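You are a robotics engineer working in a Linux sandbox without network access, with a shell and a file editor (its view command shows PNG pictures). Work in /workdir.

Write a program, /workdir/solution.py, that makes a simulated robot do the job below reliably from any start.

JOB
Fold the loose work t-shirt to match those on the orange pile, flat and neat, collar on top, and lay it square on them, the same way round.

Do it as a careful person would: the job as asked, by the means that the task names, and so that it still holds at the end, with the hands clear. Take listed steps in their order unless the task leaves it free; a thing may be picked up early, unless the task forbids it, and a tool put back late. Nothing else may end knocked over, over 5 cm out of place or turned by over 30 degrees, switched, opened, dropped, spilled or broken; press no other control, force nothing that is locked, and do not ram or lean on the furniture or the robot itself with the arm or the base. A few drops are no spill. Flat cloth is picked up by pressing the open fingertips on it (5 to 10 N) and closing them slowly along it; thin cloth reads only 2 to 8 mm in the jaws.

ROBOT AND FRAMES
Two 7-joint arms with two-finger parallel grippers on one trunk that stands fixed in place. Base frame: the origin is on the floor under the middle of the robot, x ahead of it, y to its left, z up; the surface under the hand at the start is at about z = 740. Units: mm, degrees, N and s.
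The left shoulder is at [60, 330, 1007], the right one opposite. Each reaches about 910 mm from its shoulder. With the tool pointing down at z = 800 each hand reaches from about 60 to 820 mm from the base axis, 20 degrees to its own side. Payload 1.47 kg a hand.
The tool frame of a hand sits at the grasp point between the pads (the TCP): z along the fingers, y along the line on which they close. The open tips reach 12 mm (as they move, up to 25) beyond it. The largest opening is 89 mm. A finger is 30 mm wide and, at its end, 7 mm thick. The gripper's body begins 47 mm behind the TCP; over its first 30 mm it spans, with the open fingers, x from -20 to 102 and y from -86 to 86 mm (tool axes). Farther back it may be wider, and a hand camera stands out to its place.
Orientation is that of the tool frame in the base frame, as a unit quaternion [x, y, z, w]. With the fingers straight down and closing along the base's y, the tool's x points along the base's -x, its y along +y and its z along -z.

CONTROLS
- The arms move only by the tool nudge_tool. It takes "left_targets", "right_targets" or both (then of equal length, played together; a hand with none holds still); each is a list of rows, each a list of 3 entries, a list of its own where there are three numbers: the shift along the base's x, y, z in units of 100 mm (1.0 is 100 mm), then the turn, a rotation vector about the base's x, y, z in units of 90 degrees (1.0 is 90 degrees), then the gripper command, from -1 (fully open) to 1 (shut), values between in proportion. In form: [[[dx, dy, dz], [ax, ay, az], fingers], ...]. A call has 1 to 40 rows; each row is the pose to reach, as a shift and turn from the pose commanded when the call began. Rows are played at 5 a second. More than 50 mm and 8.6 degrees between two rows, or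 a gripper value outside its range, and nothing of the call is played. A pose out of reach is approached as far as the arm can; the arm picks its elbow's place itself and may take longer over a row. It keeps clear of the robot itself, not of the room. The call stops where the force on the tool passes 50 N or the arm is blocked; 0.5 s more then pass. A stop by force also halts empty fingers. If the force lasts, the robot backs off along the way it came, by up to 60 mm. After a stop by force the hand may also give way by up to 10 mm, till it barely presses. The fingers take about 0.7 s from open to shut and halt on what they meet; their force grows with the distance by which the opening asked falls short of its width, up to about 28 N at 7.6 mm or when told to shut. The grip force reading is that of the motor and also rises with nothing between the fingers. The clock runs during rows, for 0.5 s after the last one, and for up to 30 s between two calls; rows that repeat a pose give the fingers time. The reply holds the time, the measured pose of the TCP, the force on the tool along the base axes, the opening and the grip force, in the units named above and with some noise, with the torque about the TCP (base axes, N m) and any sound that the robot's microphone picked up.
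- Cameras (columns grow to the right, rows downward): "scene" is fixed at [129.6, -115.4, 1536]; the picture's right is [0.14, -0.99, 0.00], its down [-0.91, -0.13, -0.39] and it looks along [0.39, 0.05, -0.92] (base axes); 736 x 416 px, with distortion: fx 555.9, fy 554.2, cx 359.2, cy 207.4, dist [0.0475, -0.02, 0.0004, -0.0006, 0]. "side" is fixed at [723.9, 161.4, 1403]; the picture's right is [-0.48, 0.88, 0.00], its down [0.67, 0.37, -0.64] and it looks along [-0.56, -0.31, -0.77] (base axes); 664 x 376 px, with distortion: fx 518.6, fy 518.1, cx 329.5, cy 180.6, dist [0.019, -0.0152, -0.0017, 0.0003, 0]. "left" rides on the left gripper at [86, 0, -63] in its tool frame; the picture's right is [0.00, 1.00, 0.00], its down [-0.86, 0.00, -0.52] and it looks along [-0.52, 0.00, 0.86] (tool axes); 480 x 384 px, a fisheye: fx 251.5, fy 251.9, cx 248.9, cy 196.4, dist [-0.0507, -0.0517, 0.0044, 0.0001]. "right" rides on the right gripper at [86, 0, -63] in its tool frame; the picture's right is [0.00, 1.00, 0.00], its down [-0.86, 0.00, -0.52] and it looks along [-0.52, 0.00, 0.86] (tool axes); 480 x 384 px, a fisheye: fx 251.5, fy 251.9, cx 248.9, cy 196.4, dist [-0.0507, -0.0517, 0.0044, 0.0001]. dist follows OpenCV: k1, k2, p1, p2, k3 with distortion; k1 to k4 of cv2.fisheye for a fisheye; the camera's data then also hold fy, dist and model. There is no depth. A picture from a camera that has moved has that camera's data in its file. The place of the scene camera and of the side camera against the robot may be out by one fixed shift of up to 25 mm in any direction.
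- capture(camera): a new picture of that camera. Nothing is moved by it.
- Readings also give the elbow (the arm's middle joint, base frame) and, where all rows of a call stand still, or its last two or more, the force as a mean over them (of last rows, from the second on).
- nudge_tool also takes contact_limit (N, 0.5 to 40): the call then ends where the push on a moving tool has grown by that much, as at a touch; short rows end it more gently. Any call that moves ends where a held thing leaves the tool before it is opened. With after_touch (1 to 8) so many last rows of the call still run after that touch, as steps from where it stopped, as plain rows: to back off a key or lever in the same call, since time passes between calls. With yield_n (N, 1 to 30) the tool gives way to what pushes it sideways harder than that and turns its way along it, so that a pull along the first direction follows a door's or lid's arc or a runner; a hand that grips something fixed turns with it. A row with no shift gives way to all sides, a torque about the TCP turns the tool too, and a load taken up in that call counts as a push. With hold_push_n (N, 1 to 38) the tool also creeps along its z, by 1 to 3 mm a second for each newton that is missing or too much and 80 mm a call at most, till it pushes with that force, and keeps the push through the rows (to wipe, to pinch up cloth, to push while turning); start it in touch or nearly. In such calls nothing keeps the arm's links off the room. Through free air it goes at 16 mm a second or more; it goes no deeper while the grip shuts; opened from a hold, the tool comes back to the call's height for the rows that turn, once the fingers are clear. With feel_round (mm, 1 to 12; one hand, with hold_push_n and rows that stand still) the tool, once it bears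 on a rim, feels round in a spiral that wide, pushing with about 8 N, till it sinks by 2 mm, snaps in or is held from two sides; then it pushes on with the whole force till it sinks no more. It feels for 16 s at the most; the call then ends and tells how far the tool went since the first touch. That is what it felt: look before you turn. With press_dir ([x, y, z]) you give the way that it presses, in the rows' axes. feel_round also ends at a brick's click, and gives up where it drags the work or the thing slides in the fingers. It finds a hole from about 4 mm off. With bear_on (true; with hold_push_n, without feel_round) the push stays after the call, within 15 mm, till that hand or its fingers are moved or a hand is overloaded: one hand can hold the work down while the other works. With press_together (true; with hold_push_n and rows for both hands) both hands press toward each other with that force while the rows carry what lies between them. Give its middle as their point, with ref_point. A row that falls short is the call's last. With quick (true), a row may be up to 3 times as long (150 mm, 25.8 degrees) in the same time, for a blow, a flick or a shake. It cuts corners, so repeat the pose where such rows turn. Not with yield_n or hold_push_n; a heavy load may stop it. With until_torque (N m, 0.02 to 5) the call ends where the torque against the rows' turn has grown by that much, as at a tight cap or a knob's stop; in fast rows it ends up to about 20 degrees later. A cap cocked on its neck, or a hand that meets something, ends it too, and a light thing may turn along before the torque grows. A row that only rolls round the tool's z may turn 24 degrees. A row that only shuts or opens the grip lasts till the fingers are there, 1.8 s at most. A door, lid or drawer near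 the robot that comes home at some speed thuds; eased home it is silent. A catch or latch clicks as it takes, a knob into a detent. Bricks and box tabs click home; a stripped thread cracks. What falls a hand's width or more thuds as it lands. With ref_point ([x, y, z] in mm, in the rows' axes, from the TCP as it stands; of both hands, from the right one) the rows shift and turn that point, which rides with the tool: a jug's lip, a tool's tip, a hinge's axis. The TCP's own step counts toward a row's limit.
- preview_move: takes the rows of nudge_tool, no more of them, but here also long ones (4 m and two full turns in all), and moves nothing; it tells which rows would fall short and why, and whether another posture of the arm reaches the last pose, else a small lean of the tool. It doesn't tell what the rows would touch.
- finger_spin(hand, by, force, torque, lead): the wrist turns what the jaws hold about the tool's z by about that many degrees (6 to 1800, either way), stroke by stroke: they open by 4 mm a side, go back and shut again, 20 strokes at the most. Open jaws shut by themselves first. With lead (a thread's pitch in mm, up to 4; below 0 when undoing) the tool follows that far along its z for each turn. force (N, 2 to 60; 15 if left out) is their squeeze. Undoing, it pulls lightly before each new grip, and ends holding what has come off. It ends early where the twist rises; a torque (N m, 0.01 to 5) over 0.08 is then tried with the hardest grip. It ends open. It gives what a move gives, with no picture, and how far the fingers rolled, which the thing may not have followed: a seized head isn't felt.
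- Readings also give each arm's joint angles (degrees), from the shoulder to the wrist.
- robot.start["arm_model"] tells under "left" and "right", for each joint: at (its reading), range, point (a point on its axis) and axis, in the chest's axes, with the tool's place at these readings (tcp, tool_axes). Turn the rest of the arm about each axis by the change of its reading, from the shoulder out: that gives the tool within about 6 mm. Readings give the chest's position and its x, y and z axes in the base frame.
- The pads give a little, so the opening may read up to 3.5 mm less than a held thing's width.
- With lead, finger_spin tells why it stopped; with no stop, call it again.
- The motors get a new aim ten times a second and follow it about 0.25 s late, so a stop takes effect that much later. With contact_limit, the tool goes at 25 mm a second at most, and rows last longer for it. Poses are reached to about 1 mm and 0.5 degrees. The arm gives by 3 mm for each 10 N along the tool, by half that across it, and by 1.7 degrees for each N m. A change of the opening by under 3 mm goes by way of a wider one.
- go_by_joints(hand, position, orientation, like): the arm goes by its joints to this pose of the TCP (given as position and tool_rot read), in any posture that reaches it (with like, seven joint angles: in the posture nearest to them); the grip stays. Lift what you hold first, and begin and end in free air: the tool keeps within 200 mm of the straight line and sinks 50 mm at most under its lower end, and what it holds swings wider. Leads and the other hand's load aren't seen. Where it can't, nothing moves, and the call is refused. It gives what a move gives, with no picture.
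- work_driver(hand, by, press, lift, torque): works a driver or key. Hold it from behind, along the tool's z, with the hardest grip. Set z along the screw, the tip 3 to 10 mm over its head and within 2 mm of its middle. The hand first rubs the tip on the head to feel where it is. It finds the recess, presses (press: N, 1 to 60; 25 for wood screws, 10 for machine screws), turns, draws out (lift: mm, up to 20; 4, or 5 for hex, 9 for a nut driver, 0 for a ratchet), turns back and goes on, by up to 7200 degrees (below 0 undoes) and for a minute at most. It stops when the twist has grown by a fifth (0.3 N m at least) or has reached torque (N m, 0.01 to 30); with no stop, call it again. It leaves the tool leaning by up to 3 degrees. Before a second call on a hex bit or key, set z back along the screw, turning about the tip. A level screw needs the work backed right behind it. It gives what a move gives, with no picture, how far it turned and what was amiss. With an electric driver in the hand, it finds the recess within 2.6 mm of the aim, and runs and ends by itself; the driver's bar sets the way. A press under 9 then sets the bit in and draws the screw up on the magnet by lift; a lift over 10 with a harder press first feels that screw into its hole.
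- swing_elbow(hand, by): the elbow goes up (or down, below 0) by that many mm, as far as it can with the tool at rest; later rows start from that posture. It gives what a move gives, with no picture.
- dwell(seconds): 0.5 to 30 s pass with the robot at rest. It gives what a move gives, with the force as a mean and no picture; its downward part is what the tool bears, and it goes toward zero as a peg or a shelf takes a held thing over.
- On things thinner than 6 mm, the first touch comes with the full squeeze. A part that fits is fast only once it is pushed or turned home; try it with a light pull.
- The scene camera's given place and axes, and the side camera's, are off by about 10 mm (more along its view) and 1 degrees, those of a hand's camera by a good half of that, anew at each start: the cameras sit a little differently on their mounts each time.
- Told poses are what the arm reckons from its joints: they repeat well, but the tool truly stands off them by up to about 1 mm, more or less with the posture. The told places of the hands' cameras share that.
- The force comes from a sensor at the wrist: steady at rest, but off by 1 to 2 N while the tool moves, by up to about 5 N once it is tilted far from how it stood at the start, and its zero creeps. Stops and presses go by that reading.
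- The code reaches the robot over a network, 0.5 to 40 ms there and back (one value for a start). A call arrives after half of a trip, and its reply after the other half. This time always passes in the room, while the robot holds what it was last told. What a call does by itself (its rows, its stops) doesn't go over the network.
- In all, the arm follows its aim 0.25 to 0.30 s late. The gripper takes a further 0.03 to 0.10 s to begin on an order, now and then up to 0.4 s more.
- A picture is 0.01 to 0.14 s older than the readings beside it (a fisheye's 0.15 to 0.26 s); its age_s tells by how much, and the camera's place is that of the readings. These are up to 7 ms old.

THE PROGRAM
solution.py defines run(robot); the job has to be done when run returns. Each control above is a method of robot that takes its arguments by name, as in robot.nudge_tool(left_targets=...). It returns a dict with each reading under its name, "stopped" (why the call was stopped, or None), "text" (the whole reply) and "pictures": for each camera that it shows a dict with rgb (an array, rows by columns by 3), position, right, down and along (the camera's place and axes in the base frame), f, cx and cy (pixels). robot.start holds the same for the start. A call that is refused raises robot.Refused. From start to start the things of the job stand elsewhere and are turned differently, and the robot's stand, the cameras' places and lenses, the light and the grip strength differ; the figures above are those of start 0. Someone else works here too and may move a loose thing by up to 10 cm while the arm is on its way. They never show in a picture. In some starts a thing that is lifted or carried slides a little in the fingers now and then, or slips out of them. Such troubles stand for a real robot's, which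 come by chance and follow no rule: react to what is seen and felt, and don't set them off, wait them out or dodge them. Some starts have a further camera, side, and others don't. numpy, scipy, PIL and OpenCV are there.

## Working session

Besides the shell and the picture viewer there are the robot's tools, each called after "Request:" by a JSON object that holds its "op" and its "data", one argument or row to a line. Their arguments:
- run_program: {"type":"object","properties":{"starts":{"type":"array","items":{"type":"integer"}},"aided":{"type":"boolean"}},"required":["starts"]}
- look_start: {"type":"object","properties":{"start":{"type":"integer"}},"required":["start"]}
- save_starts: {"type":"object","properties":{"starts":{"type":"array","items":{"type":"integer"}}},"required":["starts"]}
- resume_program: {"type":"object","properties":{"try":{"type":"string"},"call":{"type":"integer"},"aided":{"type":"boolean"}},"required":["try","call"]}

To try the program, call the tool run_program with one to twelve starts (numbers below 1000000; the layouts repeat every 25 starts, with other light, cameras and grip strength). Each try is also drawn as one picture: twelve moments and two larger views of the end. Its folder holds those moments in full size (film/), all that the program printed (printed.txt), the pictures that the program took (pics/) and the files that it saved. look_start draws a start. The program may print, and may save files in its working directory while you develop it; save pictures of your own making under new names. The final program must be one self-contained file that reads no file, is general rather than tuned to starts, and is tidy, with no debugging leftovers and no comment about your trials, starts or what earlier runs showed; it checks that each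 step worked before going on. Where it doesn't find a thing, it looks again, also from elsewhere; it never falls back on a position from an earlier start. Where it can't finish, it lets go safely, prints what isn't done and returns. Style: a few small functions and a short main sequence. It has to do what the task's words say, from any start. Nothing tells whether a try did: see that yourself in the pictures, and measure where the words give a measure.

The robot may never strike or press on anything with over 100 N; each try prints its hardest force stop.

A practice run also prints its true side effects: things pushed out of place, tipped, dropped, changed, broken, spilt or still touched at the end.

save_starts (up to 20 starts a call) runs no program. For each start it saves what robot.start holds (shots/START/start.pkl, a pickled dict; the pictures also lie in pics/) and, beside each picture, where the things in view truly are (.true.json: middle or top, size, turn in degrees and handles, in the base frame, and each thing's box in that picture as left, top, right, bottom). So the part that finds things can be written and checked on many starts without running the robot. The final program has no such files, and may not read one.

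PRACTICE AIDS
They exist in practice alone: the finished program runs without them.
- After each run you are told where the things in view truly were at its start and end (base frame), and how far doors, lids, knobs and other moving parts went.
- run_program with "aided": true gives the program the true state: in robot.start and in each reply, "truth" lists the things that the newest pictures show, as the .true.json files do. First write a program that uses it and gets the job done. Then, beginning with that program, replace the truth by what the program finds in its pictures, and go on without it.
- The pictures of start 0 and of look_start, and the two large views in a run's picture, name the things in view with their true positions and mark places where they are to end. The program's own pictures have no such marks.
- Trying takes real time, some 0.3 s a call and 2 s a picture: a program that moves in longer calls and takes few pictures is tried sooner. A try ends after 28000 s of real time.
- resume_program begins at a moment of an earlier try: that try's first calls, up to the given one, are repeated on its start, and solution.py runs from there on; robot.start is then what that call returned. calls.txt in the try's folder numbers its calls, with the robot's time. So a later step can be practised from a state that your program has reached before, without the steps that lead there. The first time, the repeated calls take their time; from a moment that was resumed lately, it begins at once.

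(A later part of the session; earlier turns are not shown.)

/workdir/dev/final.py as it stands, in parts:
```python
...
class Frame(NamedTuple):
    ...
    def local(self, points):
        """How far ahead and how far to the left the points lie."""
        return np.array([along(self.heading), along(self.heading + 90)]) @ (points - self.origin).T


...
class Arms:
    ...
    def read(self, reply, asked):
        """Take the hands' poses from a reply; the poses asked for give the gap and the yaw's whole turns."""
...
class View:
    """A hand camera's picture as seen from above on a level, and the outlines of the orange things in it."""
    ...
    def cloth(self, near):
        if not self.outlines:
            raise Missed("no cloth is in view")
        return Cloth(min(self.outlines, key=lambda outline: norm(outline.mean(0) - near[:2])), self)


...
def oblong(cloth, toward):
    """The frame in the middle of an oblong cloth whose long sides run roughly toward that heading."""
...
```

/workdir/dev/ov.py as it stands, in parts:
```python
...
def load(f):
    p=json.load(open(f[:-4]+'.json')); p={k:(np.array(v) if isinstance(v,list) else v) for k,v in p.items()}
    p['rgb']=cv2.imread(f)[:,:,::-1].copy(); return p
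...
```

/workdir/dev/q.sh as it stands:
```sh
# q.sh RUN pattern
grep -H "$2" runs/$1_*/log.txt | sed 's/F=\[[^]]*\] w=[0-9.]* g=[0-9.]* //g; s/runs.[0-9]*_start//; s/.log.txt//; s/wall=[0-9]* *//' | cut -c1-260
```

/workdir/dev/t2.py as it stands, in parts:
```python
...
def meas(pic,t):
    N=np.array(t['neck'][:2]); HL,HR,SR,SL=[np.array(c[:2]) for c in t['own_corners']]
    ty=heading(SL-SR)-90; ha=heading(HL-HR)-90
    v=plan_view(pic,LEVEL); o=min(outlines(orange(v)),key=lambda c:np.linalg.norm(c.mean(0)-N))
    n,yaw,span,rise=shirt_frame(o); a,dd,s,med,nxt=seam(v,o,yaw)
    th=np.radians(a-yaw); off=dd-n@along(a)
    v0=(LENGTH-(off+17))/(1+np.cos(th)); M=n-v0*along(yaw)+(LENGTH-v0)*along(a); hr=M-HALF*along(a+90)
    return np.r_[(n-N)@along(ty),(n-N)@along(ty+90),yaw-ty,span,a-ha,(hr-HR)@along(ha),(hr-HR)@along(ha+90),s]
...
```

View /workdir/dev/m.png

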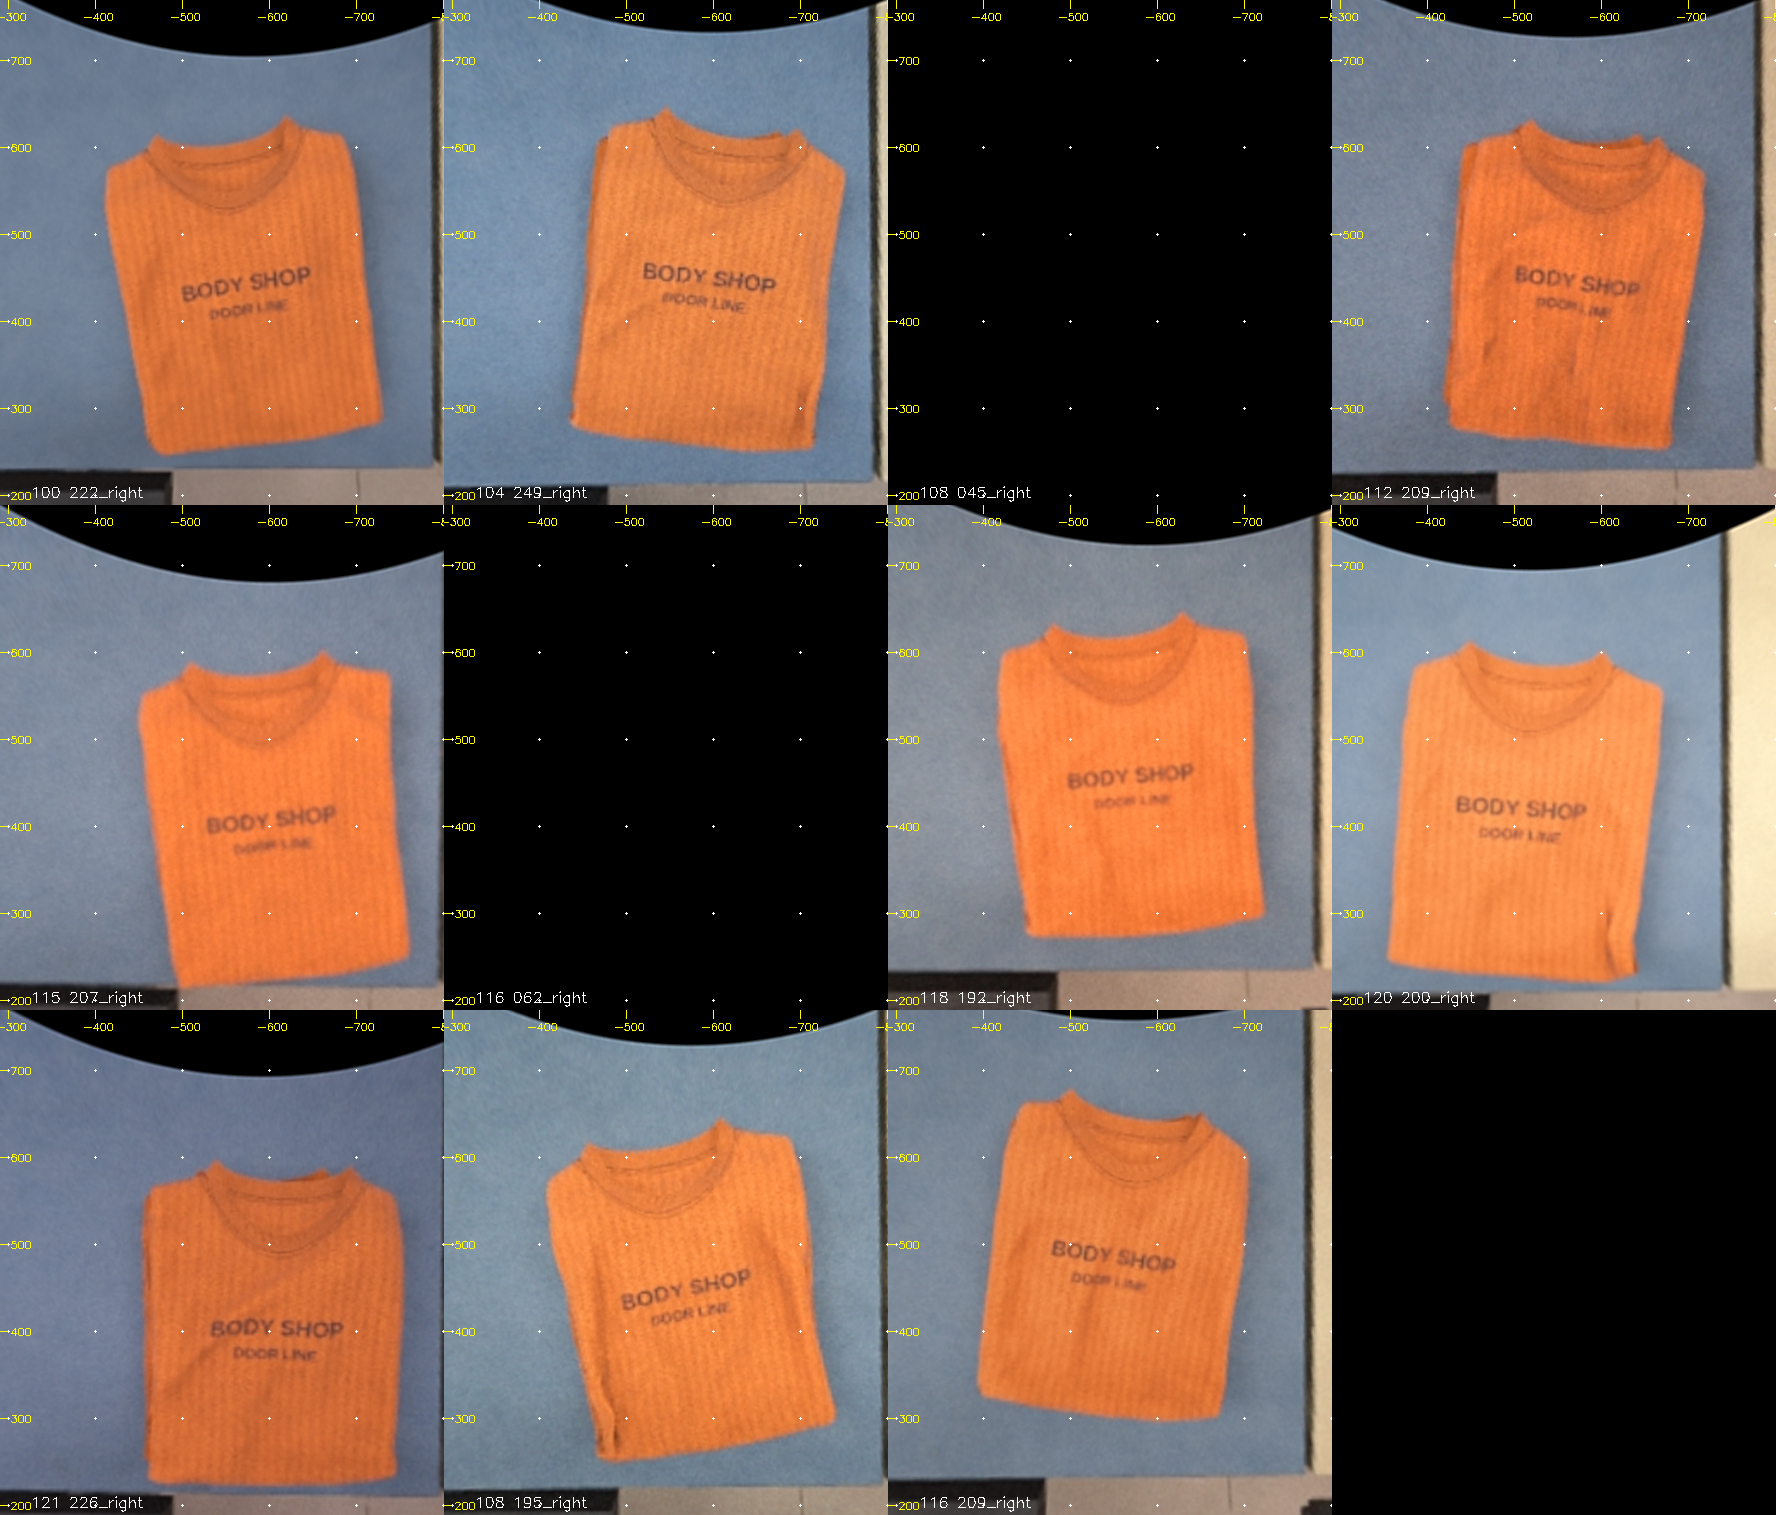

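```bash
cd /workdir; for s in 121 104 118; do echo == $s; awk '/GOT fold_up/{f=1} f' runs/040_start$s/log.txt | grep "GOT look\|GOT grip_end\|RAISED lay\|nudge lay_on\|TRUTH look.*loose" | sed 's/q=\[[^]]*\]//g; s/F=\[[^]]*\]//g; s/wall=[0-9]*//' | cut -c1-330 | head -32; done
```

```text
== 121
TRUTH look/view_from {'name': 'loose work t-shirt', 'centre': [423.0, 127.0, 752.0], 'corners': [[291.0, 289.0, 781.0], [291.0, -23.0, 756.0], [563.0, -20.0, 767.0], [548.0, 292.0, 743.0]], 'top_z': 790.0, 'own_corners': [[493.0, 301.0, 747.0], [366.0, 308.0, 747.0], [490.0, 168.0, 746.0], [366.0, 163.0, 757.0]], 'neck': [423.0,
GOT look cloth at [427. 141. 755.] frame [425.7, 140.2, -86.8, 346.0, 276.7]
TRUTH look/view_from {'name': 'loose work t-shirt', 'centre': [423.0, 127.0, 752.0], 'corners': [[291.0, 289.0, 781.0], [291.0, -23.0, 756.0], [563.0, -20.0, 767.0], [548.0, 292.0, 743.0]], 'top_z': 790.0, 'own_corners': [[493.0, 301.0, 747.0], [366.0, 308.0, 747.0], [490.0, 168.0, 746.0], [366.0, 163.0, 757.0]], 'neck': [423.0,
GOT look cloth at [ 416.  -594.   798.9] frame [415.0, -595.5, 1.0, 350.7, 271.4]
GOT look cloth at [ 410.  -314.   798.9] frame [409.0, -315.5, 2.0, 351.5, 270.9]
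#131 nudge lay_on/grip_end/pinch/pinch t=256.9    | l p=[523, -16, 864]  w=48.1 g=0.1  | r p=[346, -17, 864]  w=48.3 g=0.2 
#136 nudge lay_on/grip_end/pinch/pinch t=260.5    | l p=[524, -15, 774]  w=48.1 g=0.1  | r p=[346, -19, 774]  w=48.3 g=0.1 
#137 nudge lay_on/grip_end/pinch/pinch t=264.5    | l p=[525, -16, 773]  w=8.8 g=27.9  | r p=[346, -16, 773]  w=8.8 g=27.0 
#139 nudge lay_on/grip_end/pinch/pinch t=270.4    | l p=[523, -14, 772]  w=8.8 g=24.5  | r p=[346, -18, 772]  w=8.0 g=21.0 
RAISED lay_on Missed(Refused('injected'))
TRUTH look/view_from {'name': 'loose work t-shirt', 'centre': [425.0, 118.0, 751.0], 'corners': [[292.0, 278.0, 745.0], [293.0, -32.0, 753.0], [563.0, -33.0, 756.0], [552.0, 281.0, 743.0]], 'top_z': 788.0, 'own_corners': [[499.0, 288.0, 747.0], [371.0, 298.0, 747.0], [491.0, 158.0, 746.0], [368.0, 155.0, 757.0]], 'neck': [427.0,
GOT look cloth at [429. 132. 755.] frame [428.3, 131.4, -88.1, 344.2, 277.7]
#148 nudge lay_on/grip_end/pinch/pinch t=286.0    | l p=[523, -23, 864]  w=48.3 g=0.1  | r p=[344, -24, 864]  w=48.1 g=0.0 
#153 nudge lay_on/grip_end/pinch/pinch t=289.7    | l p=[523, -24, 773]  w=48.3 g=0.5  | r p=[343, -25, 773]  w=48.1 g=0.2 
#154 nudge lay_on/grip_end/pinch/pinch t=293.6    | l p=[525, -25, 772]  w=8.8 g=27.9  | r p=[345, -20, 772]  w=8.0 g=19.5 
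GOT grip_end frame [435.0, -18.3, -88.1, 344.2, 174.4]
#155 nudge lay_on t=297.0    | l p=[517, 38, 1205]  w=8.0 g=28.0  | r p=[342, 25, 1206]  w=7.6 g=19.1 
#156 nudge lay_on t=303.2    | l p=[580, -215, 1172]  w=7.6 g=25.6  | r p=[587, -400, 1174]  w=7.1 g=17.6 
#157 nudge lay_on t=307.4    | l p=[260, -229, 850]  w=7.6 g=25.3  | r p=[266, -411, 850]  w=7.1 g=17.5 
#158 nudge lay_on t=308.3    | l p=[251, -231, 850]  w=32.3 g=0.0  | r p=[257, -412, 850]  w=31.9 g=0.2 
#159 nudge lay_on t=309.8    | l p=[252, -229, 920]  w=32.3 g=0.0  | r p=[257, -411, 920]  w=31.9 g=0.0 
#160 nudge lay_on t=311.9    | l p=[290, -229, 1050]  w=88.8 g=0.1  | r p=[296, -412, 1049]  w=88.4 g=0.0 
TRUTH look/view_from {'name': 'loose work t-shirt', 'centre': [389.0, -325.0, 812.0], 'corners': [[239.0, -197.0, 821.0], [251.0, -462.0, 832.0], [554.0, -463.0, 797.0], [552.0, -185.0, 819.0]], 'top_z': 838.0, 'own_corners': [[545.0, -248.0, 804.0], [556.0, -413.0, 806.0], [457.0, -282.0, 809.0], [448.0, -371.0, 823.0]], 'neck'
GOT look cloth at [ 404.  -322.   813.9] frame [405.0, -324.2, 1.3, 363.2, 284.3]
TRUTH look/view_from {'name': 'loose work t-shirt', 'centre': [389.0, -325.0, 811.0], 'corners': [[231.0, -196.0, 823.0], [243.0, -461.0, 813.0], [554.0, -463.0, 797.0], [552.0, -185.0, 819.0]], 'top_z': 836.0, 'own_corners': [[545.0, -248.0, 804.0], [556.0, -413.0, 806.0], [457.0, -282.0, 809.0], [448.0, -371.0, 823.0]], 'neck'
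GOT look cloth at [ 402.  -322.   813.9] frame [404.2, -324.7, 1.4, 365.0, 284.2]
GOT look cloth at [ 413.  -598.   813.9] frame [413.1, -598.6, 0.3, 360.5, 286.6]
== 104
TRUTH look/view_from {'name': 'loose work t-shirt', 'centre': [439.0, 135.0, 752.0], 'corners': [[314.0, 304.0, 745.0], [297.0, -4.0, 753.0], [570.0, -18.0, 753.0], [571.0, 306.0, 743.0]], 'top_z': 795.0, 'own_corners': [[491.0, 295.0, 744.0], [374.0, 305.0, 754.0], [506.0, 170.0, 745.0], [406.0, 173.0, 752.0]], 'neck': [447.0, 
GOT look cloth at [438. 150. 755.] frame [438.0, 149.6, -89.2, 353.0, 270.0]
TRUTH look/view_from {'name': 'loose work t-shirt', 'centre': [439.0, 135.0, 752.0], 'corners': [[314.0, 304.0, 745.0], [297.0, -4.0, 753.0], [570.0, -18.0, 753.0], [571.0, 306.0, 743.0]], 'top_z': 795.0, 'own_corners': [[491.0, 295.0, 744.0], [374.0, 305.0, 754.0], [506.0, 170.0, 745.0], [406.0, 173.0, 752.0]], 'neck': [447.0, 
GOT look cloth at [ 452.  -600.   798.2] frame [453.3, -599.9, -5.7, 351.7, 271.2]
GOT look cloth at [ 484.  -301.   798.2] frame [486.3, -300.3, -5.5, 352.7, 270.4]
#154 nudge lay_on/grip_end/pinch/pinch t=295.8    | l p=[526, -13, 862]  w=48.4 g=0.0  | r p=[354, -11, 864]  w=48.0 g=0.1 
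#159 nudge lay_on/grip_end/pinch/pinch t=299.5    | l p=[526, -12, 774]  w=48.4 g=0.5  | r p=[355, -12, 774]  w=48.0 g=0.4 
#160 nudge lay_on/grip_end/pinch/pinch t=304.8    | l p=[528, -13, 772]  w=8.8 g=24.8  | r p=[356, -9, 773]  w=9.6 g=27.6 
RAISED lay_on Missed('injected')
TRUTH look/view_from {'name': 'loose work t-shirt', 'centre': [439.0, 131.0, 752.0], 'corners': [[296.0, -5.0, 751.0], [562.0, -26.0, 759.0], [574.0, 300.0, 743.0], [317.0, 302.0, 745.0]], 'top_z': 793.0, 'own_corners': [[496.0, 290.0, 745.0], [376.0, 302.0, 753.0], [507.0, 166.0, 745.0], [407.0, 171.0, 752.0]], 'neck': [450.0, 
GOT look cloth at [436. 148. 755.] frame [438.1, 147.7, -90.8, 348.8, 268.7]
#168 nudge lay_on/grip_end/pinch/pinch t=321.3    | l p=[520, -14, 864]  w=48.4 g=0.1  | r p=[350, -10, 863]  w=47.6 g=0.1 
#173 nudge lay_on/grip_end/pinch/pinch t=324.9    | l p=[522, -13, 774]  w=48.4 g=0.0  | r p=[351, -10, 774]  w=47.6 g=0.1 
#174 nudge lay_on/grip_end/pinch/pinch t=329.9    | l p=[522, -14, 772]  w=8.4 g=24.0  | r p=[353, -8, 772]  w=8.4 g=27.7 
GOT grip_end frame [437.8, -7.1, -90.8, 348.8, 164.4]
#175 nudge lay_on t=333.4    | l p=[517, 45, 1205]  w=8.0 g=22.9  | r p=[350, 41, 1205]  w=7.6 g=28.3 
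#176 nudge lay_on t=338.9    | l p=[665, -227, 1171]  w=7.2 g=21.6  | r p=[653, -403, 1178]  w=7.2 g=27.8 
#177 nudge lay_on t=343.1    | l p=[348, -199, 849]  w=7.2 g=21.6  | r p=[331, -372, 849]  w=7.2 g=28.3 
#178 nudge lay_on t=344.9    | l p=[338, -198, 849]  w=32.4 g=0.1  | r p=[322, -372, 848]  w=32.4 g=0.0 
#179 nudge lay_on t=346.2    | l p=[340, -198, 920]  w=32.4 g=0.0  | r p=[322, -370, 919]  w=32.4 g=0.1 
#180 nudge lay_on t=347.8    | l p=[378, -199, 1049]  w=88.8 g=0.1  | r p=[361, -372, 1048]  w=88.4 g=0.1 
TRUTH look/view_from {'name': 'loose work t-shirt', 'centre': [463.0, -301.0, 814.0], 'corners': [[301.0, -411.0, 832.0], [618.0, -456.0, 803.0], [657.0, -188.0, 805.0], [334.0, -150.0, 822.0]], 'top_z': 843.0, 'own_corners': [[609.0, -261.0, 804.0], [604.0, -393.0, 811.0], [534.0, -275.0, 824.0], [528.0, -314.0, 821.0]], 'neck'
GOT look cloth at [ 481.  -304.   813.2] frame [480.3, -304.1, -5.5, 374.7, 271.5]
TRUTH look/view_from {'name': 'loose work t-shirt', 'centre': [463.0, -301.0, 813.0], 'corners': [[301.0, -411.0, 830.0], [618.0, -456.0, 803.0], [657.0, -188.0, 805.0], [330.0, -148.0, 815.0]], 'top_z': 843.0, 'own_corners': [[609.0, -261.0, 804.0], [604.0, -393.0, 811.0], [534.0, -276.0, 824.0], [528.0, -314.0, 821.0]], 'neck'
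GOT look cloth at [ 481.  -304.   813.2] frame [480.2, -304.3, -5.4, 374.7, 271.9]
GOT look cloth at [ 452.  -606.   813.2] frame [451.8, -605.1, -5.8, 375.4, 276.1]
== 118
TRUTH look/view_from {'name': 'loose work t-shirt', 'centre': [429.0, 148.0, 752.0], 'corners': [[285.0, 303.0, 755.0], [297.0, -8.0, 758.0], [578.0, 14.0, 761.0], [565.0, 316.0, 769.0]], 'top_z': 789.0, 'own_corners': [[554.0, 302.0, 777.0], [354.0, 316.0, 746.0], [493.0, 198.0, 745.0], [364.0, 177.0, 761.0]], 'neck': [423.0, 3
GOT look cloth at [433. 163. 755.] frame [431.2, 161.5, -85.9, 350.7, 279.5]
TRUTH look/view_from {'name': 'loose work t-shirt', 'centre': [429.0, 148.0, 752.0], 'corners': [[285.0, 303.0, 755.0], [297.0, -8.0, 758.0], [578.0, 14.0, 761.0], [565.0, 316.0, 769.0]], 'top_z': 789.0, 'own_corners': [[554.0, 302.0, 777.0], [354.0, 316.0, 746.0], [493.0, 198.0, 745.0], [364.0, 177.0, 761.0]], 'neck': [423.0, 3
GOT look cloth at [ 447.  -587.   798.6] frame [446.2, -587.9, 1.2, 352.7, 273.0]
GOT look cloth at [ 439.  -291.   798.6] frame [437.5, -292.0, 2.5, 353.4, 272.4]
#115 nudge lay_on/grip_end/pinch/pinch t=224.2    | l p=[533, 7, 863]  w=47.5 g=0.0  | r p=[354, -5, 864]  w=47.5 g=0.1 
#120 nudge lay_on/grip_end/pinch/pinch t=227.8    | l p=[533, 9, 774]  w=48.1 g=0.1  | r p=[352, -4, 773]  w=47.5 g=0.0 
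#121 nudge lay_on/grip_end/pinch/pinch t=232.8    | l p=[535, 8, 773]  w=7.3 g=17.6  | r p=[355, -2, 775]  w=8.4 g=25.7 
GOT grip_end frame [444.9, 7.3, -85.9, 350.7, 174.4]
#122 nudge lay_on t=236.3    | l p=[525, 67, 1205]  w=6.8 g=16.4  | r p=[348, 48, 1205]  w=7.6 g=24.2 
#123 nudge lay_on t=241.8    | l p=[607, -192, 1178]  w=6.8 g=16.2  | r p=[618, -375, 1180]  w=7.3 g=22.0 
#124 nudge lay_on t=246.2    | l p=[284, -207, 849]  w=6.5 g=15.7  | r p=[293, -390, 849]  w=7.3 g=22.0 
#125 nudge lay_on t=247.1    | l p=[276, -207, 850]  w=31.6 g=0.0  | r p=[283, -390, 849]  w=32.1 g=0.1 
#126 nudge lay_on t=248.5    | l p=[275, -208, 918]  w=31.6 g=0.2  | r p=[284, -390, 920]  w=32.1 g=0.1 
#127 nudge lay_on t=250.7    | l p=[314, -208, 1049]  w=88.8 g=0.1  | r p=[323, -389, 1049]  w=88.8 g=0.1 
TRUTH look/view_from {'name': 'loose work t-shirt', 'centre': [421.0, -293.0, 812.0], 'corners': [[261.0, -169.0, 814.0], [282.0, -437.0, 825.0], [603.0, -429.0, 803.0], [586.0, -146.0, 811.0]], 'top_z': 840.0, 'own_corners': [[548.0, -180.0, 812.0], [576.0, -373.0, 807.0], [492.0, -242.0, 812.0], [490.0, -339.0, 814.0]], 'neck'
GOT look cloth at [ 440.  -291.   813.6] frame [436.5, -292.1, 3.8, 371.9, 289.5]
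TRUTH look/view_from {'name': 'loose work t-shirt', 'centre': [421.0, -293.0, 811.0], 'corners': [[260.0, -165.0, 808.0], [274.0, -438.0, 814.0], [603.0, -429.0, 803.0], [586.0, -146.0, 811.0]], 'top_z': 834.0, 'own_corners': [[548.0, -180.0, 812.0], [576.0, -373.0, 807.0], [492.0, -242.0, 812.0], [489.0, -339.0, 814.0]], 'neck'
GOT look cloth at [ 439.  -291.   813.6] frame [436.3, -291.9, 3.7, 372.5, 290.2]
GOT look cloth at [ 452.  -579.   813.6] frame [449.9, -579.1, 4.5, 371.9, 289.3]
```

```bash
cd /workdir; cp dev/final.py dev/final_d.py; cp dev/final.py solution.py; python3 - <<'P'
import ast,re
s=open('solution.py').read(); t=ast.parse(s)
names=[n.name for n in ast.walk(t) if isinstance(n,(ast.FunctionDef,ast.ClassDef))]+[x.id for n in t.body if isinstance(n,ast.Assign) for tt in n.targets for x in ast.walk(tt) if isinstance(x,ast.Name)]+[a.asname or a.name for n in t.body if isinstance(n,(ast.Import,ast.ImportFrom)) for a in n.names]
print('unused:',[n for n in names if len(re.findall(r'\b'+n+r'\b',s))<2])
print('prints:',re.findall(r'print\(.*',s)); print(len(s.split('\n')),'lines; longest',max(map(len,s.split('\n'))))
P
sed -n '/^# -* the job/,$p' solution.py
```

```text
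unused: []
prints: ['print("Done: the shirt lies folded on the pile.")', 'print("Not done: the shirt does not lie folded and square on the pile;", why)']
704 lines; longest 132
# ---------------------------------------------------------------- the job

def work(arms, cloth, step, argument, is_done):
    """Do a step and look at the cloth, till it shows the step done; returns it as it then lies."""
    why = "it does not lie as it should"
    for _ in range(TRIES):
        try:
            place = step(arms, cloth, argument)
        except Missed as miss:
            arms.go_back()
            place, why = cloth.place(), miss
        cloth = look(arms, place)
        if is_done(cloth):
            return cloth
    raise Trouble(f"{step.__name__.replace('_', ' ')}: {why}")


def fold_shirt(arms):
    """Returns the folded shirt and the pile."""
    shirt, pile = find_both(arms)
    for hand in ("right", "left"):
        calibrate(arms, hand, shirt.place())
    shirt = work(arms, look(arms, shirt.place()), turn_over, pile.outline[:, 1].max(), lies_open)
    pile = measure_pile(arms, pile.place())
    size = oblong(pile, 0)
    strip = work(arms, shirt, fold_side, size.width + 6, lambda cloth: is_oblong(cloth, SHIRT_LENGTH + 20, size.width))
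    packet = work(arms, strip, fold_up, size.length - 3, lambda cloth: is_oblong(cloth, size.length, size.width))
    return packet, look(arms, pile.place())


def stack(arms, packet, pile):
    """Bring the pile near, lay the packet on it, and put the pile back whatever comes of that."""
    home = oblong(pile, 0).origin
    pile = slide(arms, pile, within_reach(pile, packet))
    frame, top = oblong(pile, 0), pile.view.level
    try:
        pile = work(arms, packet, lay_on, pile, lambda cloth: norm(frame.local(cloth.place()[:2])) < 80)
        pat_flat(arms, frame, top)
        pile = look(arms, pile.place())
    except (Trouble, arms.robot.Refused):
        arms.go_back()
        slide(arms, look(arms, pile.place()), home)
        raise
    overhang = max(abs(frame.local(pile.outline)).max(axis=1) - (frame.length / 2, frame.width / 2))
    slide(arms, pile, home)
    if overhang > 30:
        raise Trouble(f"the shirt lies on the pile, but stands out by {overhang:.0f} mm")


def run(robot):
    arms = Arms(robot)
    try:
        stack(arms, *fold_shirt(arms))
        print("Done: the shirt lies folded on the pile.")
    except Exception as why:
        print("Not done: the shirt does not lie folded and square on the pile;", why)
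        with suppress(Trouble, robot.Refused):
            arms.go_back()
```

Request:
{"op": "run_program", "data": {
  "starts": [324,320,300,303,305,307,310,313,315,317,319,322]
}}

```text
start 324: the program ran to its end; ended at 324 s after 158 calls; force stops 0; side effects: none; picture: runs/042_start324/film.png
truly, at the start (base frame, mm): loose work t-shirt middle [486.0, 67.0, 744.0], its own corners (two of the hem, then the upper outer ends) [[532.0, 378.0, 747.0], [659.0, -100.0, 746.0], [531.0, -318.0, 741.0], [592.0, 403.0, 741.0]], the middle of its top edge [692.0, 32.0, 742.0], 64% lying open; folded orange t-shirt middle [476.0, -579.0, 789.0], turned -92.0 degrees; folded orange t-shirt middle [486.0, -586.0, 769.0], turned -91.0 degrees; folded orange t-shirt middle [491.0, -583.0, 749.0], turned -94.0 degrees
truly, at the end (base frame, mm): loose work t-shirt middle [467.0, -569.0, 811.0], its own corners (two of the hem, then the upper outer ends) [[615.0, -449.0, 805.0], [624.0, -646.0, 804.0], [539.0, -524.0, 817.0], [540.0, -609.0, 806.0]], the middle of its top edge [650.0, -557.0, 800.0], 29% lying open; folded orange t-shirt middle [488.0, -569.0, 789.0], turned -88.0 degrees
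Done: the shirt lies folded on the pile.

start 320: the program ran to its end; ended at 308 s after 158 calls; force stops 0; side effects: none; picture: runs/042_start320/film.png
truly, at the start (base frame, mm): loose work t-shirt middle [433.0, 116.0, 744.0], its own corners (two of the hem, then the upper outer ends) [[451.0, 429.0, 747.0], [621.0, -35.0, 746.0], [513.0, -263.0, 741.0], [508.0, 460.0, 741.0]], the middle of its top edge [642.0, 99.0, 742.0], 64% lying open
truly, at the end (base frame, mm): loose work t-shirt middle [405.0, -517.0, 812.0], its own corners (two of the hem, then the upper outer ends) [[568.0, -443.0, 803.0], [539.0, -615.0, 807.0], [474.0, -483.0, 821.0], [460.0, -564.0, 820.0]], the middle of its top edge [591.0, -532.0, 800.0], 29% lying open; folded orange t-shirt middle [430.0, -516.0, 789.0], turned -96.0 degrees
Done: the shirt lies folded on the pile.

start 300: the program ran to its end; ended at 308 s after 158 calls; force stops 0; side effects: none; picture: runs/042_start300/film.png
truly, at the start (base frame, mm): loose work t-shirt middle [455.0, 51.0, 744.0], its own corners (two of the hem, then the upper outer ends) [[474.0, 364.0, 747.0], [642.0, -100.0, 746.0], [534.0, -328.0, 741.0], [531.0, 395.0, 741.0]], the middle of its top edge [664.0, 34.0, 742.0], 64% lying open
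truly, at the end (base frame, mm): loose work t-shirt middle [415.0, -577.0, 813.0], its own corners (two of the hem, then the upper outer ends) [[566.0, -473.0, 804.0], [555.0, -650.0, 804.0], [475.0, -517.0, 825.0], [474.0, -594.0, 822.0]], the middle of its top edge [597.0, -561.0, 800.0], 28% lying open; folded orange t-shirt middle [441.0, -570.0, 789.0], turned -85.0 degrees
Done: the shirt lies folded on the pile.

start 303: the program ran to its end; ended at 309 s after 158 calls; force stops 0; side effects: none; picture: runs/042_start303/film.png
truly, at the start (base frame, mm): loose work t-shirt middle [468.0, 4.0, 744.0], its own corners (two of the hem, then the upper outer ends) [[448.0, 318.0, 747.0], [672.0, -122.0, 746.0], [593.0, -362.0, 741.0], [501.0, 356.0, 741.0]], the middle of its top edge [677.0, 13.0, 742.0], 64% lying open
truly, at the end (base frame, mm): loose work t-shirt middle [387.0, -622.0, 811.0], its own corners (two of the hem, then the upper outer ends) [[533.0, -510.0, 808.0], [544.0, -692.0, 805.0], [449.0, -563.0, 811.0], [448.0, -658.0, 816.0]], the middle of its top edge [574.0, -602.0, 800.0], 30% lying open; folded orange t-shirt middle [409.0, -614.0, 789.0], turned -85.0 degrees
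Done: the shirt lies folded on the pile.

start 305: the program ran to its end; ended at 332 s after 173 calls; force stops 0; side effects: none; picture: runs/042_start305/film.png
truly, at the start (base frame, mm): loose work t-shirt middle [509.0, 132.0, 744.0], its own corners (two of the hem, then the upper outer ends) [[560.0, 442.0, 747.0], [680.0, -38.0, 746.0], [548.0, -254.0, 741.0], [620.0, 467.0, 741.0]], the middle of its top edge [715.0, 93.0, 742.0], 64% lying open
truly, at the end (base frame, mm): loose work t-shirt middle [534.0, -536.0, 812.0], its own corners (two of the hem, then the upper outer ends) [[668.0, -403.0, 806.0], [678.0, -614.0, 813.0], [598.0, -488.0, 816.0], [594.0, -546.0, 809.0]], the middle of its top edge [719.0, -509.0, 800.0], 30% lying open; folded orange t-shirt middle [562.0, -533.0, 789.0], turned -82.0 degrees
Done: the shirt lies folded on the pile.

start 307: the program ran to its end; ended at 322 s after 173 calls; force stops 0; side effects: none; picture: runs/042_start307/film.png
truly, at the start (base frame, mm): loose work t-shirt middle [483.0, 162.0, 744.0], its own corners (two of the hem, then the upper outer ends) [[555.0, 467.0, 747.0], [642.0, -19.0, 746.0], [497.0, -226.0, 741.0], [616.0, 488.0, 741.0]], the middle of its top edge [686.0, 110.0, 742.0], 63% lying open
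truly, at the end (base frame, mm): loose work t-shirt middle [496.0, -502.0, 810.0], its own corners (two of the hem, then the upper outer ends) [[651.0, -436.0, 803.0], [639.0, -584.0, 811.0], [568.0, -464.0, 815.0], [550.0, -556.0, 817.0]], the middle of its top edge [678.0, -518.0, 800.0], 30% lying open; folded orange t-shirt middle [517.0, -493.0, 789.0], turned -94.0 degrees
Done: the shirt lies folded on the pile.

start 310: the program ran to its end; ended at 306 s after 161 calls; force stops 0; side effects: none; picture: runs/042_start310/film.png
truly, at the start (base frame, mm): loose work t-shirt middle [442.0, 35.0, 744.0], its own corners (two of the hem, then the upper outer ends) [[487.0, 346.0, 746.0], [616.0, -131.0, 746.0], [489.0, -350.0, 741.0], [546.0, 372.0, 741.0]], the middle of its top edge [648.0, 1.0, 742.0], 64% lying open
truly, at the end (base frame, mm): loose work t-shirt middle [390.0, -610.0, 813.0], its own corners (two of the hem, then the upper outer ends) [[535.0, -509.0, 804.0], [537.0, -677.0, 807.0], [468.0, -568.0, 818.0], [462.0, -645.0, 810.0]], the middle of its top edge [576.0, -596.0, 800.0], 29% lying open; folded orange t-shirt middle [412.0, -602.0, 789.0], turned -87.0 degrees
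Done: the shirt lies folded on the pile.

start 313: the program ran to its end; ended at 313 s after 158 calls; force stops 0; side effects: none; picture: runs/042_start313/film.png
truly, at the start (base frame, mm): loose work t-shirt middle [461.0, 23.0, 744.0], its own corners (two of the hem, then the upper outer ends) [[485.0, 336.0, 747.0], [646.0, -131.0, 746.0], [535.0, -357.0, 741.0], [542.0, 366.0, 741.0]], the middle of its top edge [670.0, 3.0, 742.0], 64% lying open; folded orange t-shirt middle [415.0, -599.0, 789.0], turned -97.0 degrees; folded orange t-shirt middle [424.0, -612.0, 769.0], turned -96.0 degrees
truly, at the end (base frame, mm): loose work t-shirt middle [394.0, -598.0, 811.0], its own corners (two of the hem, then the upper outer ends) [[557.0, -542.0, 808.0], [536.0, -727.0, 802.0], [458.0, -550.0, 821.0], [441.0, -644.0, 812.0]], the middle of its top edge [578.0, -617.0, 800.0], 29% lying open; folded orange t-shirt middle [418.0, -592.0, 789.0], turned -96.0 degrees
Done: the shirt lies folded on the pile.

start 315: the program ran to its end; ended at 297 s after 158 calls; force stops 0; side effects: none; picture: runs/042_start315/film.png
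truly, at the start (base frame, mm): loose work t-shirt middle [451.0, 79.0, 744.0], its own corners (two of the hem, then the upper outer ends) [[437.0, 392.0, 747.0], [653.0, -52.0, 746.0], [570.0, -290.0, 741.0], [490.0, 429.0, 741.0]], the middle of its top edge [661.0, 84.0, 742.0], 64% lying open
truly, at the end (base frame, mm): loose work t-shirt middle [395.0, -607.0, 813.0], its own corners (two of the hem, then the upper outer ends) [[532.0, -503.0, 804.0], [541.0, -667.0, 809.0], [458.0, -548.0, 812.0], [459.0, -638.0, 820.0]], the middle of its top edge [578.0, -580.0, 800.0], 29% lying open; folded orange t-shirt middle [423.0, -597.0, 789.0], turned -83.0 degrees
Done: the shirt lies folded on the pile.

start 317: the program ran to its end; ended at 299 s after 158 calls; force stops 0; side effects: none; picture: runs/042_start317/film.png
truly, at the start (base frame, mm): loose work t-shirt middle [459.0, 69.0, 744.0], its own corners (two of the hem, then the upper outer ends) [[480.0, 382.0, 747.0], [646.0, -83.0, 746.0], [536.0, -311.0, 741.0], [537.0, 413.0, 741.0]], the middle of its top edge [668.0, 51.0, 742.0], 64% lying open; folded orange t-shirt middle [445.0, -596.0, 789.0], turned -96.0 degrees; folded orange t-shirt middle [454.0, -608.0, 769.0], turned -95.0 degrees; folded orange t-shirt middle [459.0, -605.0, 749.0], turned -98.0 degrees
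truly, at the end (base frame, mm): loose work t-shirt middle [424.0, -596.0, 813.0], its own corners (two of the hem, then the upper outer ends) [[584.0, -537.0, 803.0], [562.0, -684.0, 807.0], [499.0, -550.0, 815.0], [484.0, -646.0, 817.0]], the middle of its top edge [610.0, -604.0, 800.0], 28% lying open; folded orange t-shirt middle [446.0, -593.0, 789.0], turned -95.0 degrees
Done: the shirt lies folded on the pile.

start 319: the program ran to its end; ended at 317 s after 158 calls; force stops 0; side effects: none; picture: runs/042_start319/film.png
truly, at the start (base frame, mm): loose work t-shirt middle [486.0, 44.0, 744.0], its own corners (two of the hem, then the upper outer ends) [[508.0, 357.0, 746.0], [672.0, -109.0, 746.0], [562.0, -336.0, 741.0], [565.0, 388.0, 741.0]], the middle of its top edge [695.0, 25.0, 742.0], 64% lying open
truly, at the end (base frame, mm): loose work t-shirt middle [532.0, -591.0, 812.0], its own corners (two of the hem, then the upper outer ends) [[659.0, -463.0, 806.0], [698.0, -642.0, 803.0], [593.0, -532.0, 815.0], [592.0, -614.0, 816.0]], the middle of its top edge [715.0, -548.0, 800.0], 30% lying open; folded orange t-shirt middle [549.0, -579.0, 789.0], turned -78.0 degrees
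Done: the shirt lies folded on the pile.

start 322: the program ran to its end; ended at 310 s after 158 calls; force stops 0; side effects: none; picture: runs/042_start322/film.png
truly, at the start (base frame, mm): loose work t-shirt middle [458.0, -18.0, 744.0], its own corners (two of the hem, then the upper outer ends) [[469.0, 296.0, 747.0], [648.0, -165.0, 746.0], [545.0, -396.0, 741.0], [526.0, 328.0, 741.0]], the middle of its top edge [667.0, -31.0, 742.0], 64% lying open
truly, at the end (base frame, mm): loose work t-shirt middle [396.0, -651.0, 810.0], its own corners (two of the hem, then the upper outer ends) [[560.0, -599.0, 805.0], [522.0, -762.0, 803.0], [469.0, -607.0, 815.0], [458.0, -704.0, 804.0]], the middle of its top edge [585.0, -666.0, 800.0], 30% lying open; folded orange t-shirt middle [422.0, -648.0, 789.0], turned -97.0 degrees
Done: the shirt lies folded on the pile.
```

```bash
cd /workdir; cat > dev/meas.py <<'P'
# meas.py RUN... : the stack's outline against the pile's outline before, from the program's own pictures
import sys,glob; sys.path.insert(0,'dev')
from ov import load
import numpy as np, final as F
for d in sorted(sum([glob.glob(f'runs/{r}_*') for r in sys.argv[1:]],[])):
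    if 'Done: the' not in open(d+'/printed.txt').read(): print(d[5:],'not done'); continue
    fs=sorted(glob.glob(d+'/pics/*.png')); last_left=max(i for i,f in enumerate(fs) if 'left' in f)
    high=lambda f: 'right' in f and load(f)['position'][2]>1200
    before=[f for f in fs[:last_left] if high(f)][-1]; after=[f for f in fs[last_left:] if high(f)][1]
    def cl(f,z):
        p=load(f); p['f']=p.get('f',p.get('fx')); return F.View(p,np.zeros(6),z).cloth(p['position'])
    a,b=cl(before,799),cl(after,812); fa,fb=F.oblong(a,0),F.oblong(b,0)
    A,B=fa.local(a.outline),fa.local(b.outline)
    print(d[5:],'pile %.0f x %.0f  stack %.0f x %.0f  turn %.1f'%(fa.length,fa.width,fb.length,fb.width,fb.heading-fa.heading),
      ' beyond the pile: far %.0f near %.0f left %.0f right %.0f'%(B[0].max()-A[0].max(),A[0].min()-B[0].min(),B[1].max()-A[1].max(),A[1].min()-B[1].min()))
P
python3 dev/meas.py 037 038 042; python3 dev/ov.py "042_*" 4 1.15 813 190 770 -810 -300 right:-1
```

```text
037_start200 pile 345 x 267  stack 370 x 270  turn 0.3  beyond the pile: far 8 near 17 left 4 right 5
037_start201 pile 349 x 269  stack 373 x 280  turn 0.4  beyond the pile: far 10 near 13 left 13 right 6
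037_start202 pile 348 x 267  stack 368 x 280  turn 0.1  beyond the pile: far 7 near 13 left 5 right 11
037_start203 pile 365 x 278  stack 386 x 287  turn 0.7  beyond the pile: far 3 near 18 left 3 right 8
037_start204 pile 351 x 269  stack 372 x 278  turn 1.7  beyond the pile: far 8 near 12 left 7 right 4
037_start205 pile 346 x 266  stack 368 x 272  turn 0.8  beyond the pile: far 11 near 11 left 4 right 4
037_start206 pile 350 x 271  stack 367 x 273  turn 0.2  beyond the pile: far 2 near 14 left 2 right 6
037_start207 pile 349 x 269  stack 372 x 276  turn 2.3  beyond the pile: far 15 near 10 left 12 right -2
037_start208 pile 346 x 266  stack 371 x 278  turn 1.8  beyond the pile: far 7 near 16 left 13 right 7
037_start209 pile 349 x 269  stack 366 x 278  turn -0.4  beyond the pile: far -0 near 16 left 2 right 7
037_start210 pile 355 x 272  stack 379 x 287  turn -0.4  beyond the pile: far 8 near 17 left 4 right 16
037_start211 pile 360 x 277  stack 373 x 290  turn -0.3  beyond the pile: far 2 near 11 left 7 right 14
038_start212 pile 356 x 274  stack 377 x 279  turn 0.8  beyond the pile: far 4 near 17 left 3 right 3
038_start213 pile 345 x 266  stack 367 x 278  turn 0.7  beyond the pile: far 10 near 12 left 11 right 7
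038_start214 pile 341 x 262  stack 359 x 269  turn 0.6  beyond the pile: far 6 near 12 left 4 right 2
038_start215 pile 361 x 274  stack 388 x 288  turn 1.2  beyond the pile: far 6 near 18 left 15 right 9
038_start216 pile 358 x 275  stack 382 x 285  turn 1.2  beyond the pile: far 12 near 12 left 14 right 2
038_start217 pile 350 x 269  stack 371 x 276  turn -0.3  beyond the pile: far 8 near 13 left 0 right 8
038_start218 pile 355 x 273  stack 379 x 281  turn 0.9  beyond the pile: far 12 near 13 left 1 right 6
038_start219 pile 348 x 268  stack 371 x 282  turn 1.9  beyond the pile: far 13 near 10 left 16 right 5
038_start220 not done
038_start221 pile 351 x 270  stack 376 x 283  turn -0.3  beyond the pile: far 6 near 19 left 4 right 11
038_start222 pile 346 x 266  stack 364 x 282  turn 2.0  beyond the pile: far 11 near 9 left 11 right 5
038_start223 pile 356 x 274  stack 377 x 282  turn 1.6  beyond the pile: far 8 near 12 left 9 right 5
042_start300 pile 349 x 269  stack 376 x 277  turn 0.8  beyond the pile: far 2 near 24 left 4 right 6
042_start303 pile 358 x 270  stack 380 x 286  turn 0.6  beyond the pile: far 9 near 12 left 8 right 12
042_start305 pile 344 x 264  stack 368 x 281  turn 2.1  beyond the pile: far 2 near 18 left 13 right 8
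042_start307 pile 356 x 274  stack 375 x 288  turn -0.2  beyond the pile: far 8 near 11 left 2 right 17
042_start310 pile 349 x 267  stack 374 x 278  turn 0.6  beyond the pile: far 7 near 17 left 4 right 7
042_start313 pile 353 x 272  stack 371 x 286  turn -1.0  beyond the pile: far 7 near 12 left 2 right 15
042_start315 pile 362 x 274  stack 383 x 285  turn 1.4  beyond the pile: far 2 near 17 left 7 right 5
042_start317 pile 351 x 270  stack 371 x 274  turn -0.1  beyond the pile: far 10 near 11 left 2 right 3
042_start319 pile 353 x 271  stack 372 x 283  turn 0.2  beyond the pile: far 9 near 10 left 6 right 10
042_start320 pile 357 x 275  stack 378 x 285  turn 0.8  beyond the pile: far 6 near 13 left 9 right 5
042_start322 pile 352 x 270  stack 370 x 286  turn -2.0  beyond the pile: far 7 near 13 left 3 right 20
042_start324 pile 348 x 268  stack 366 x 284  turn 2.2  beyond the pile: far 6 near 11 left 20 right 4
```

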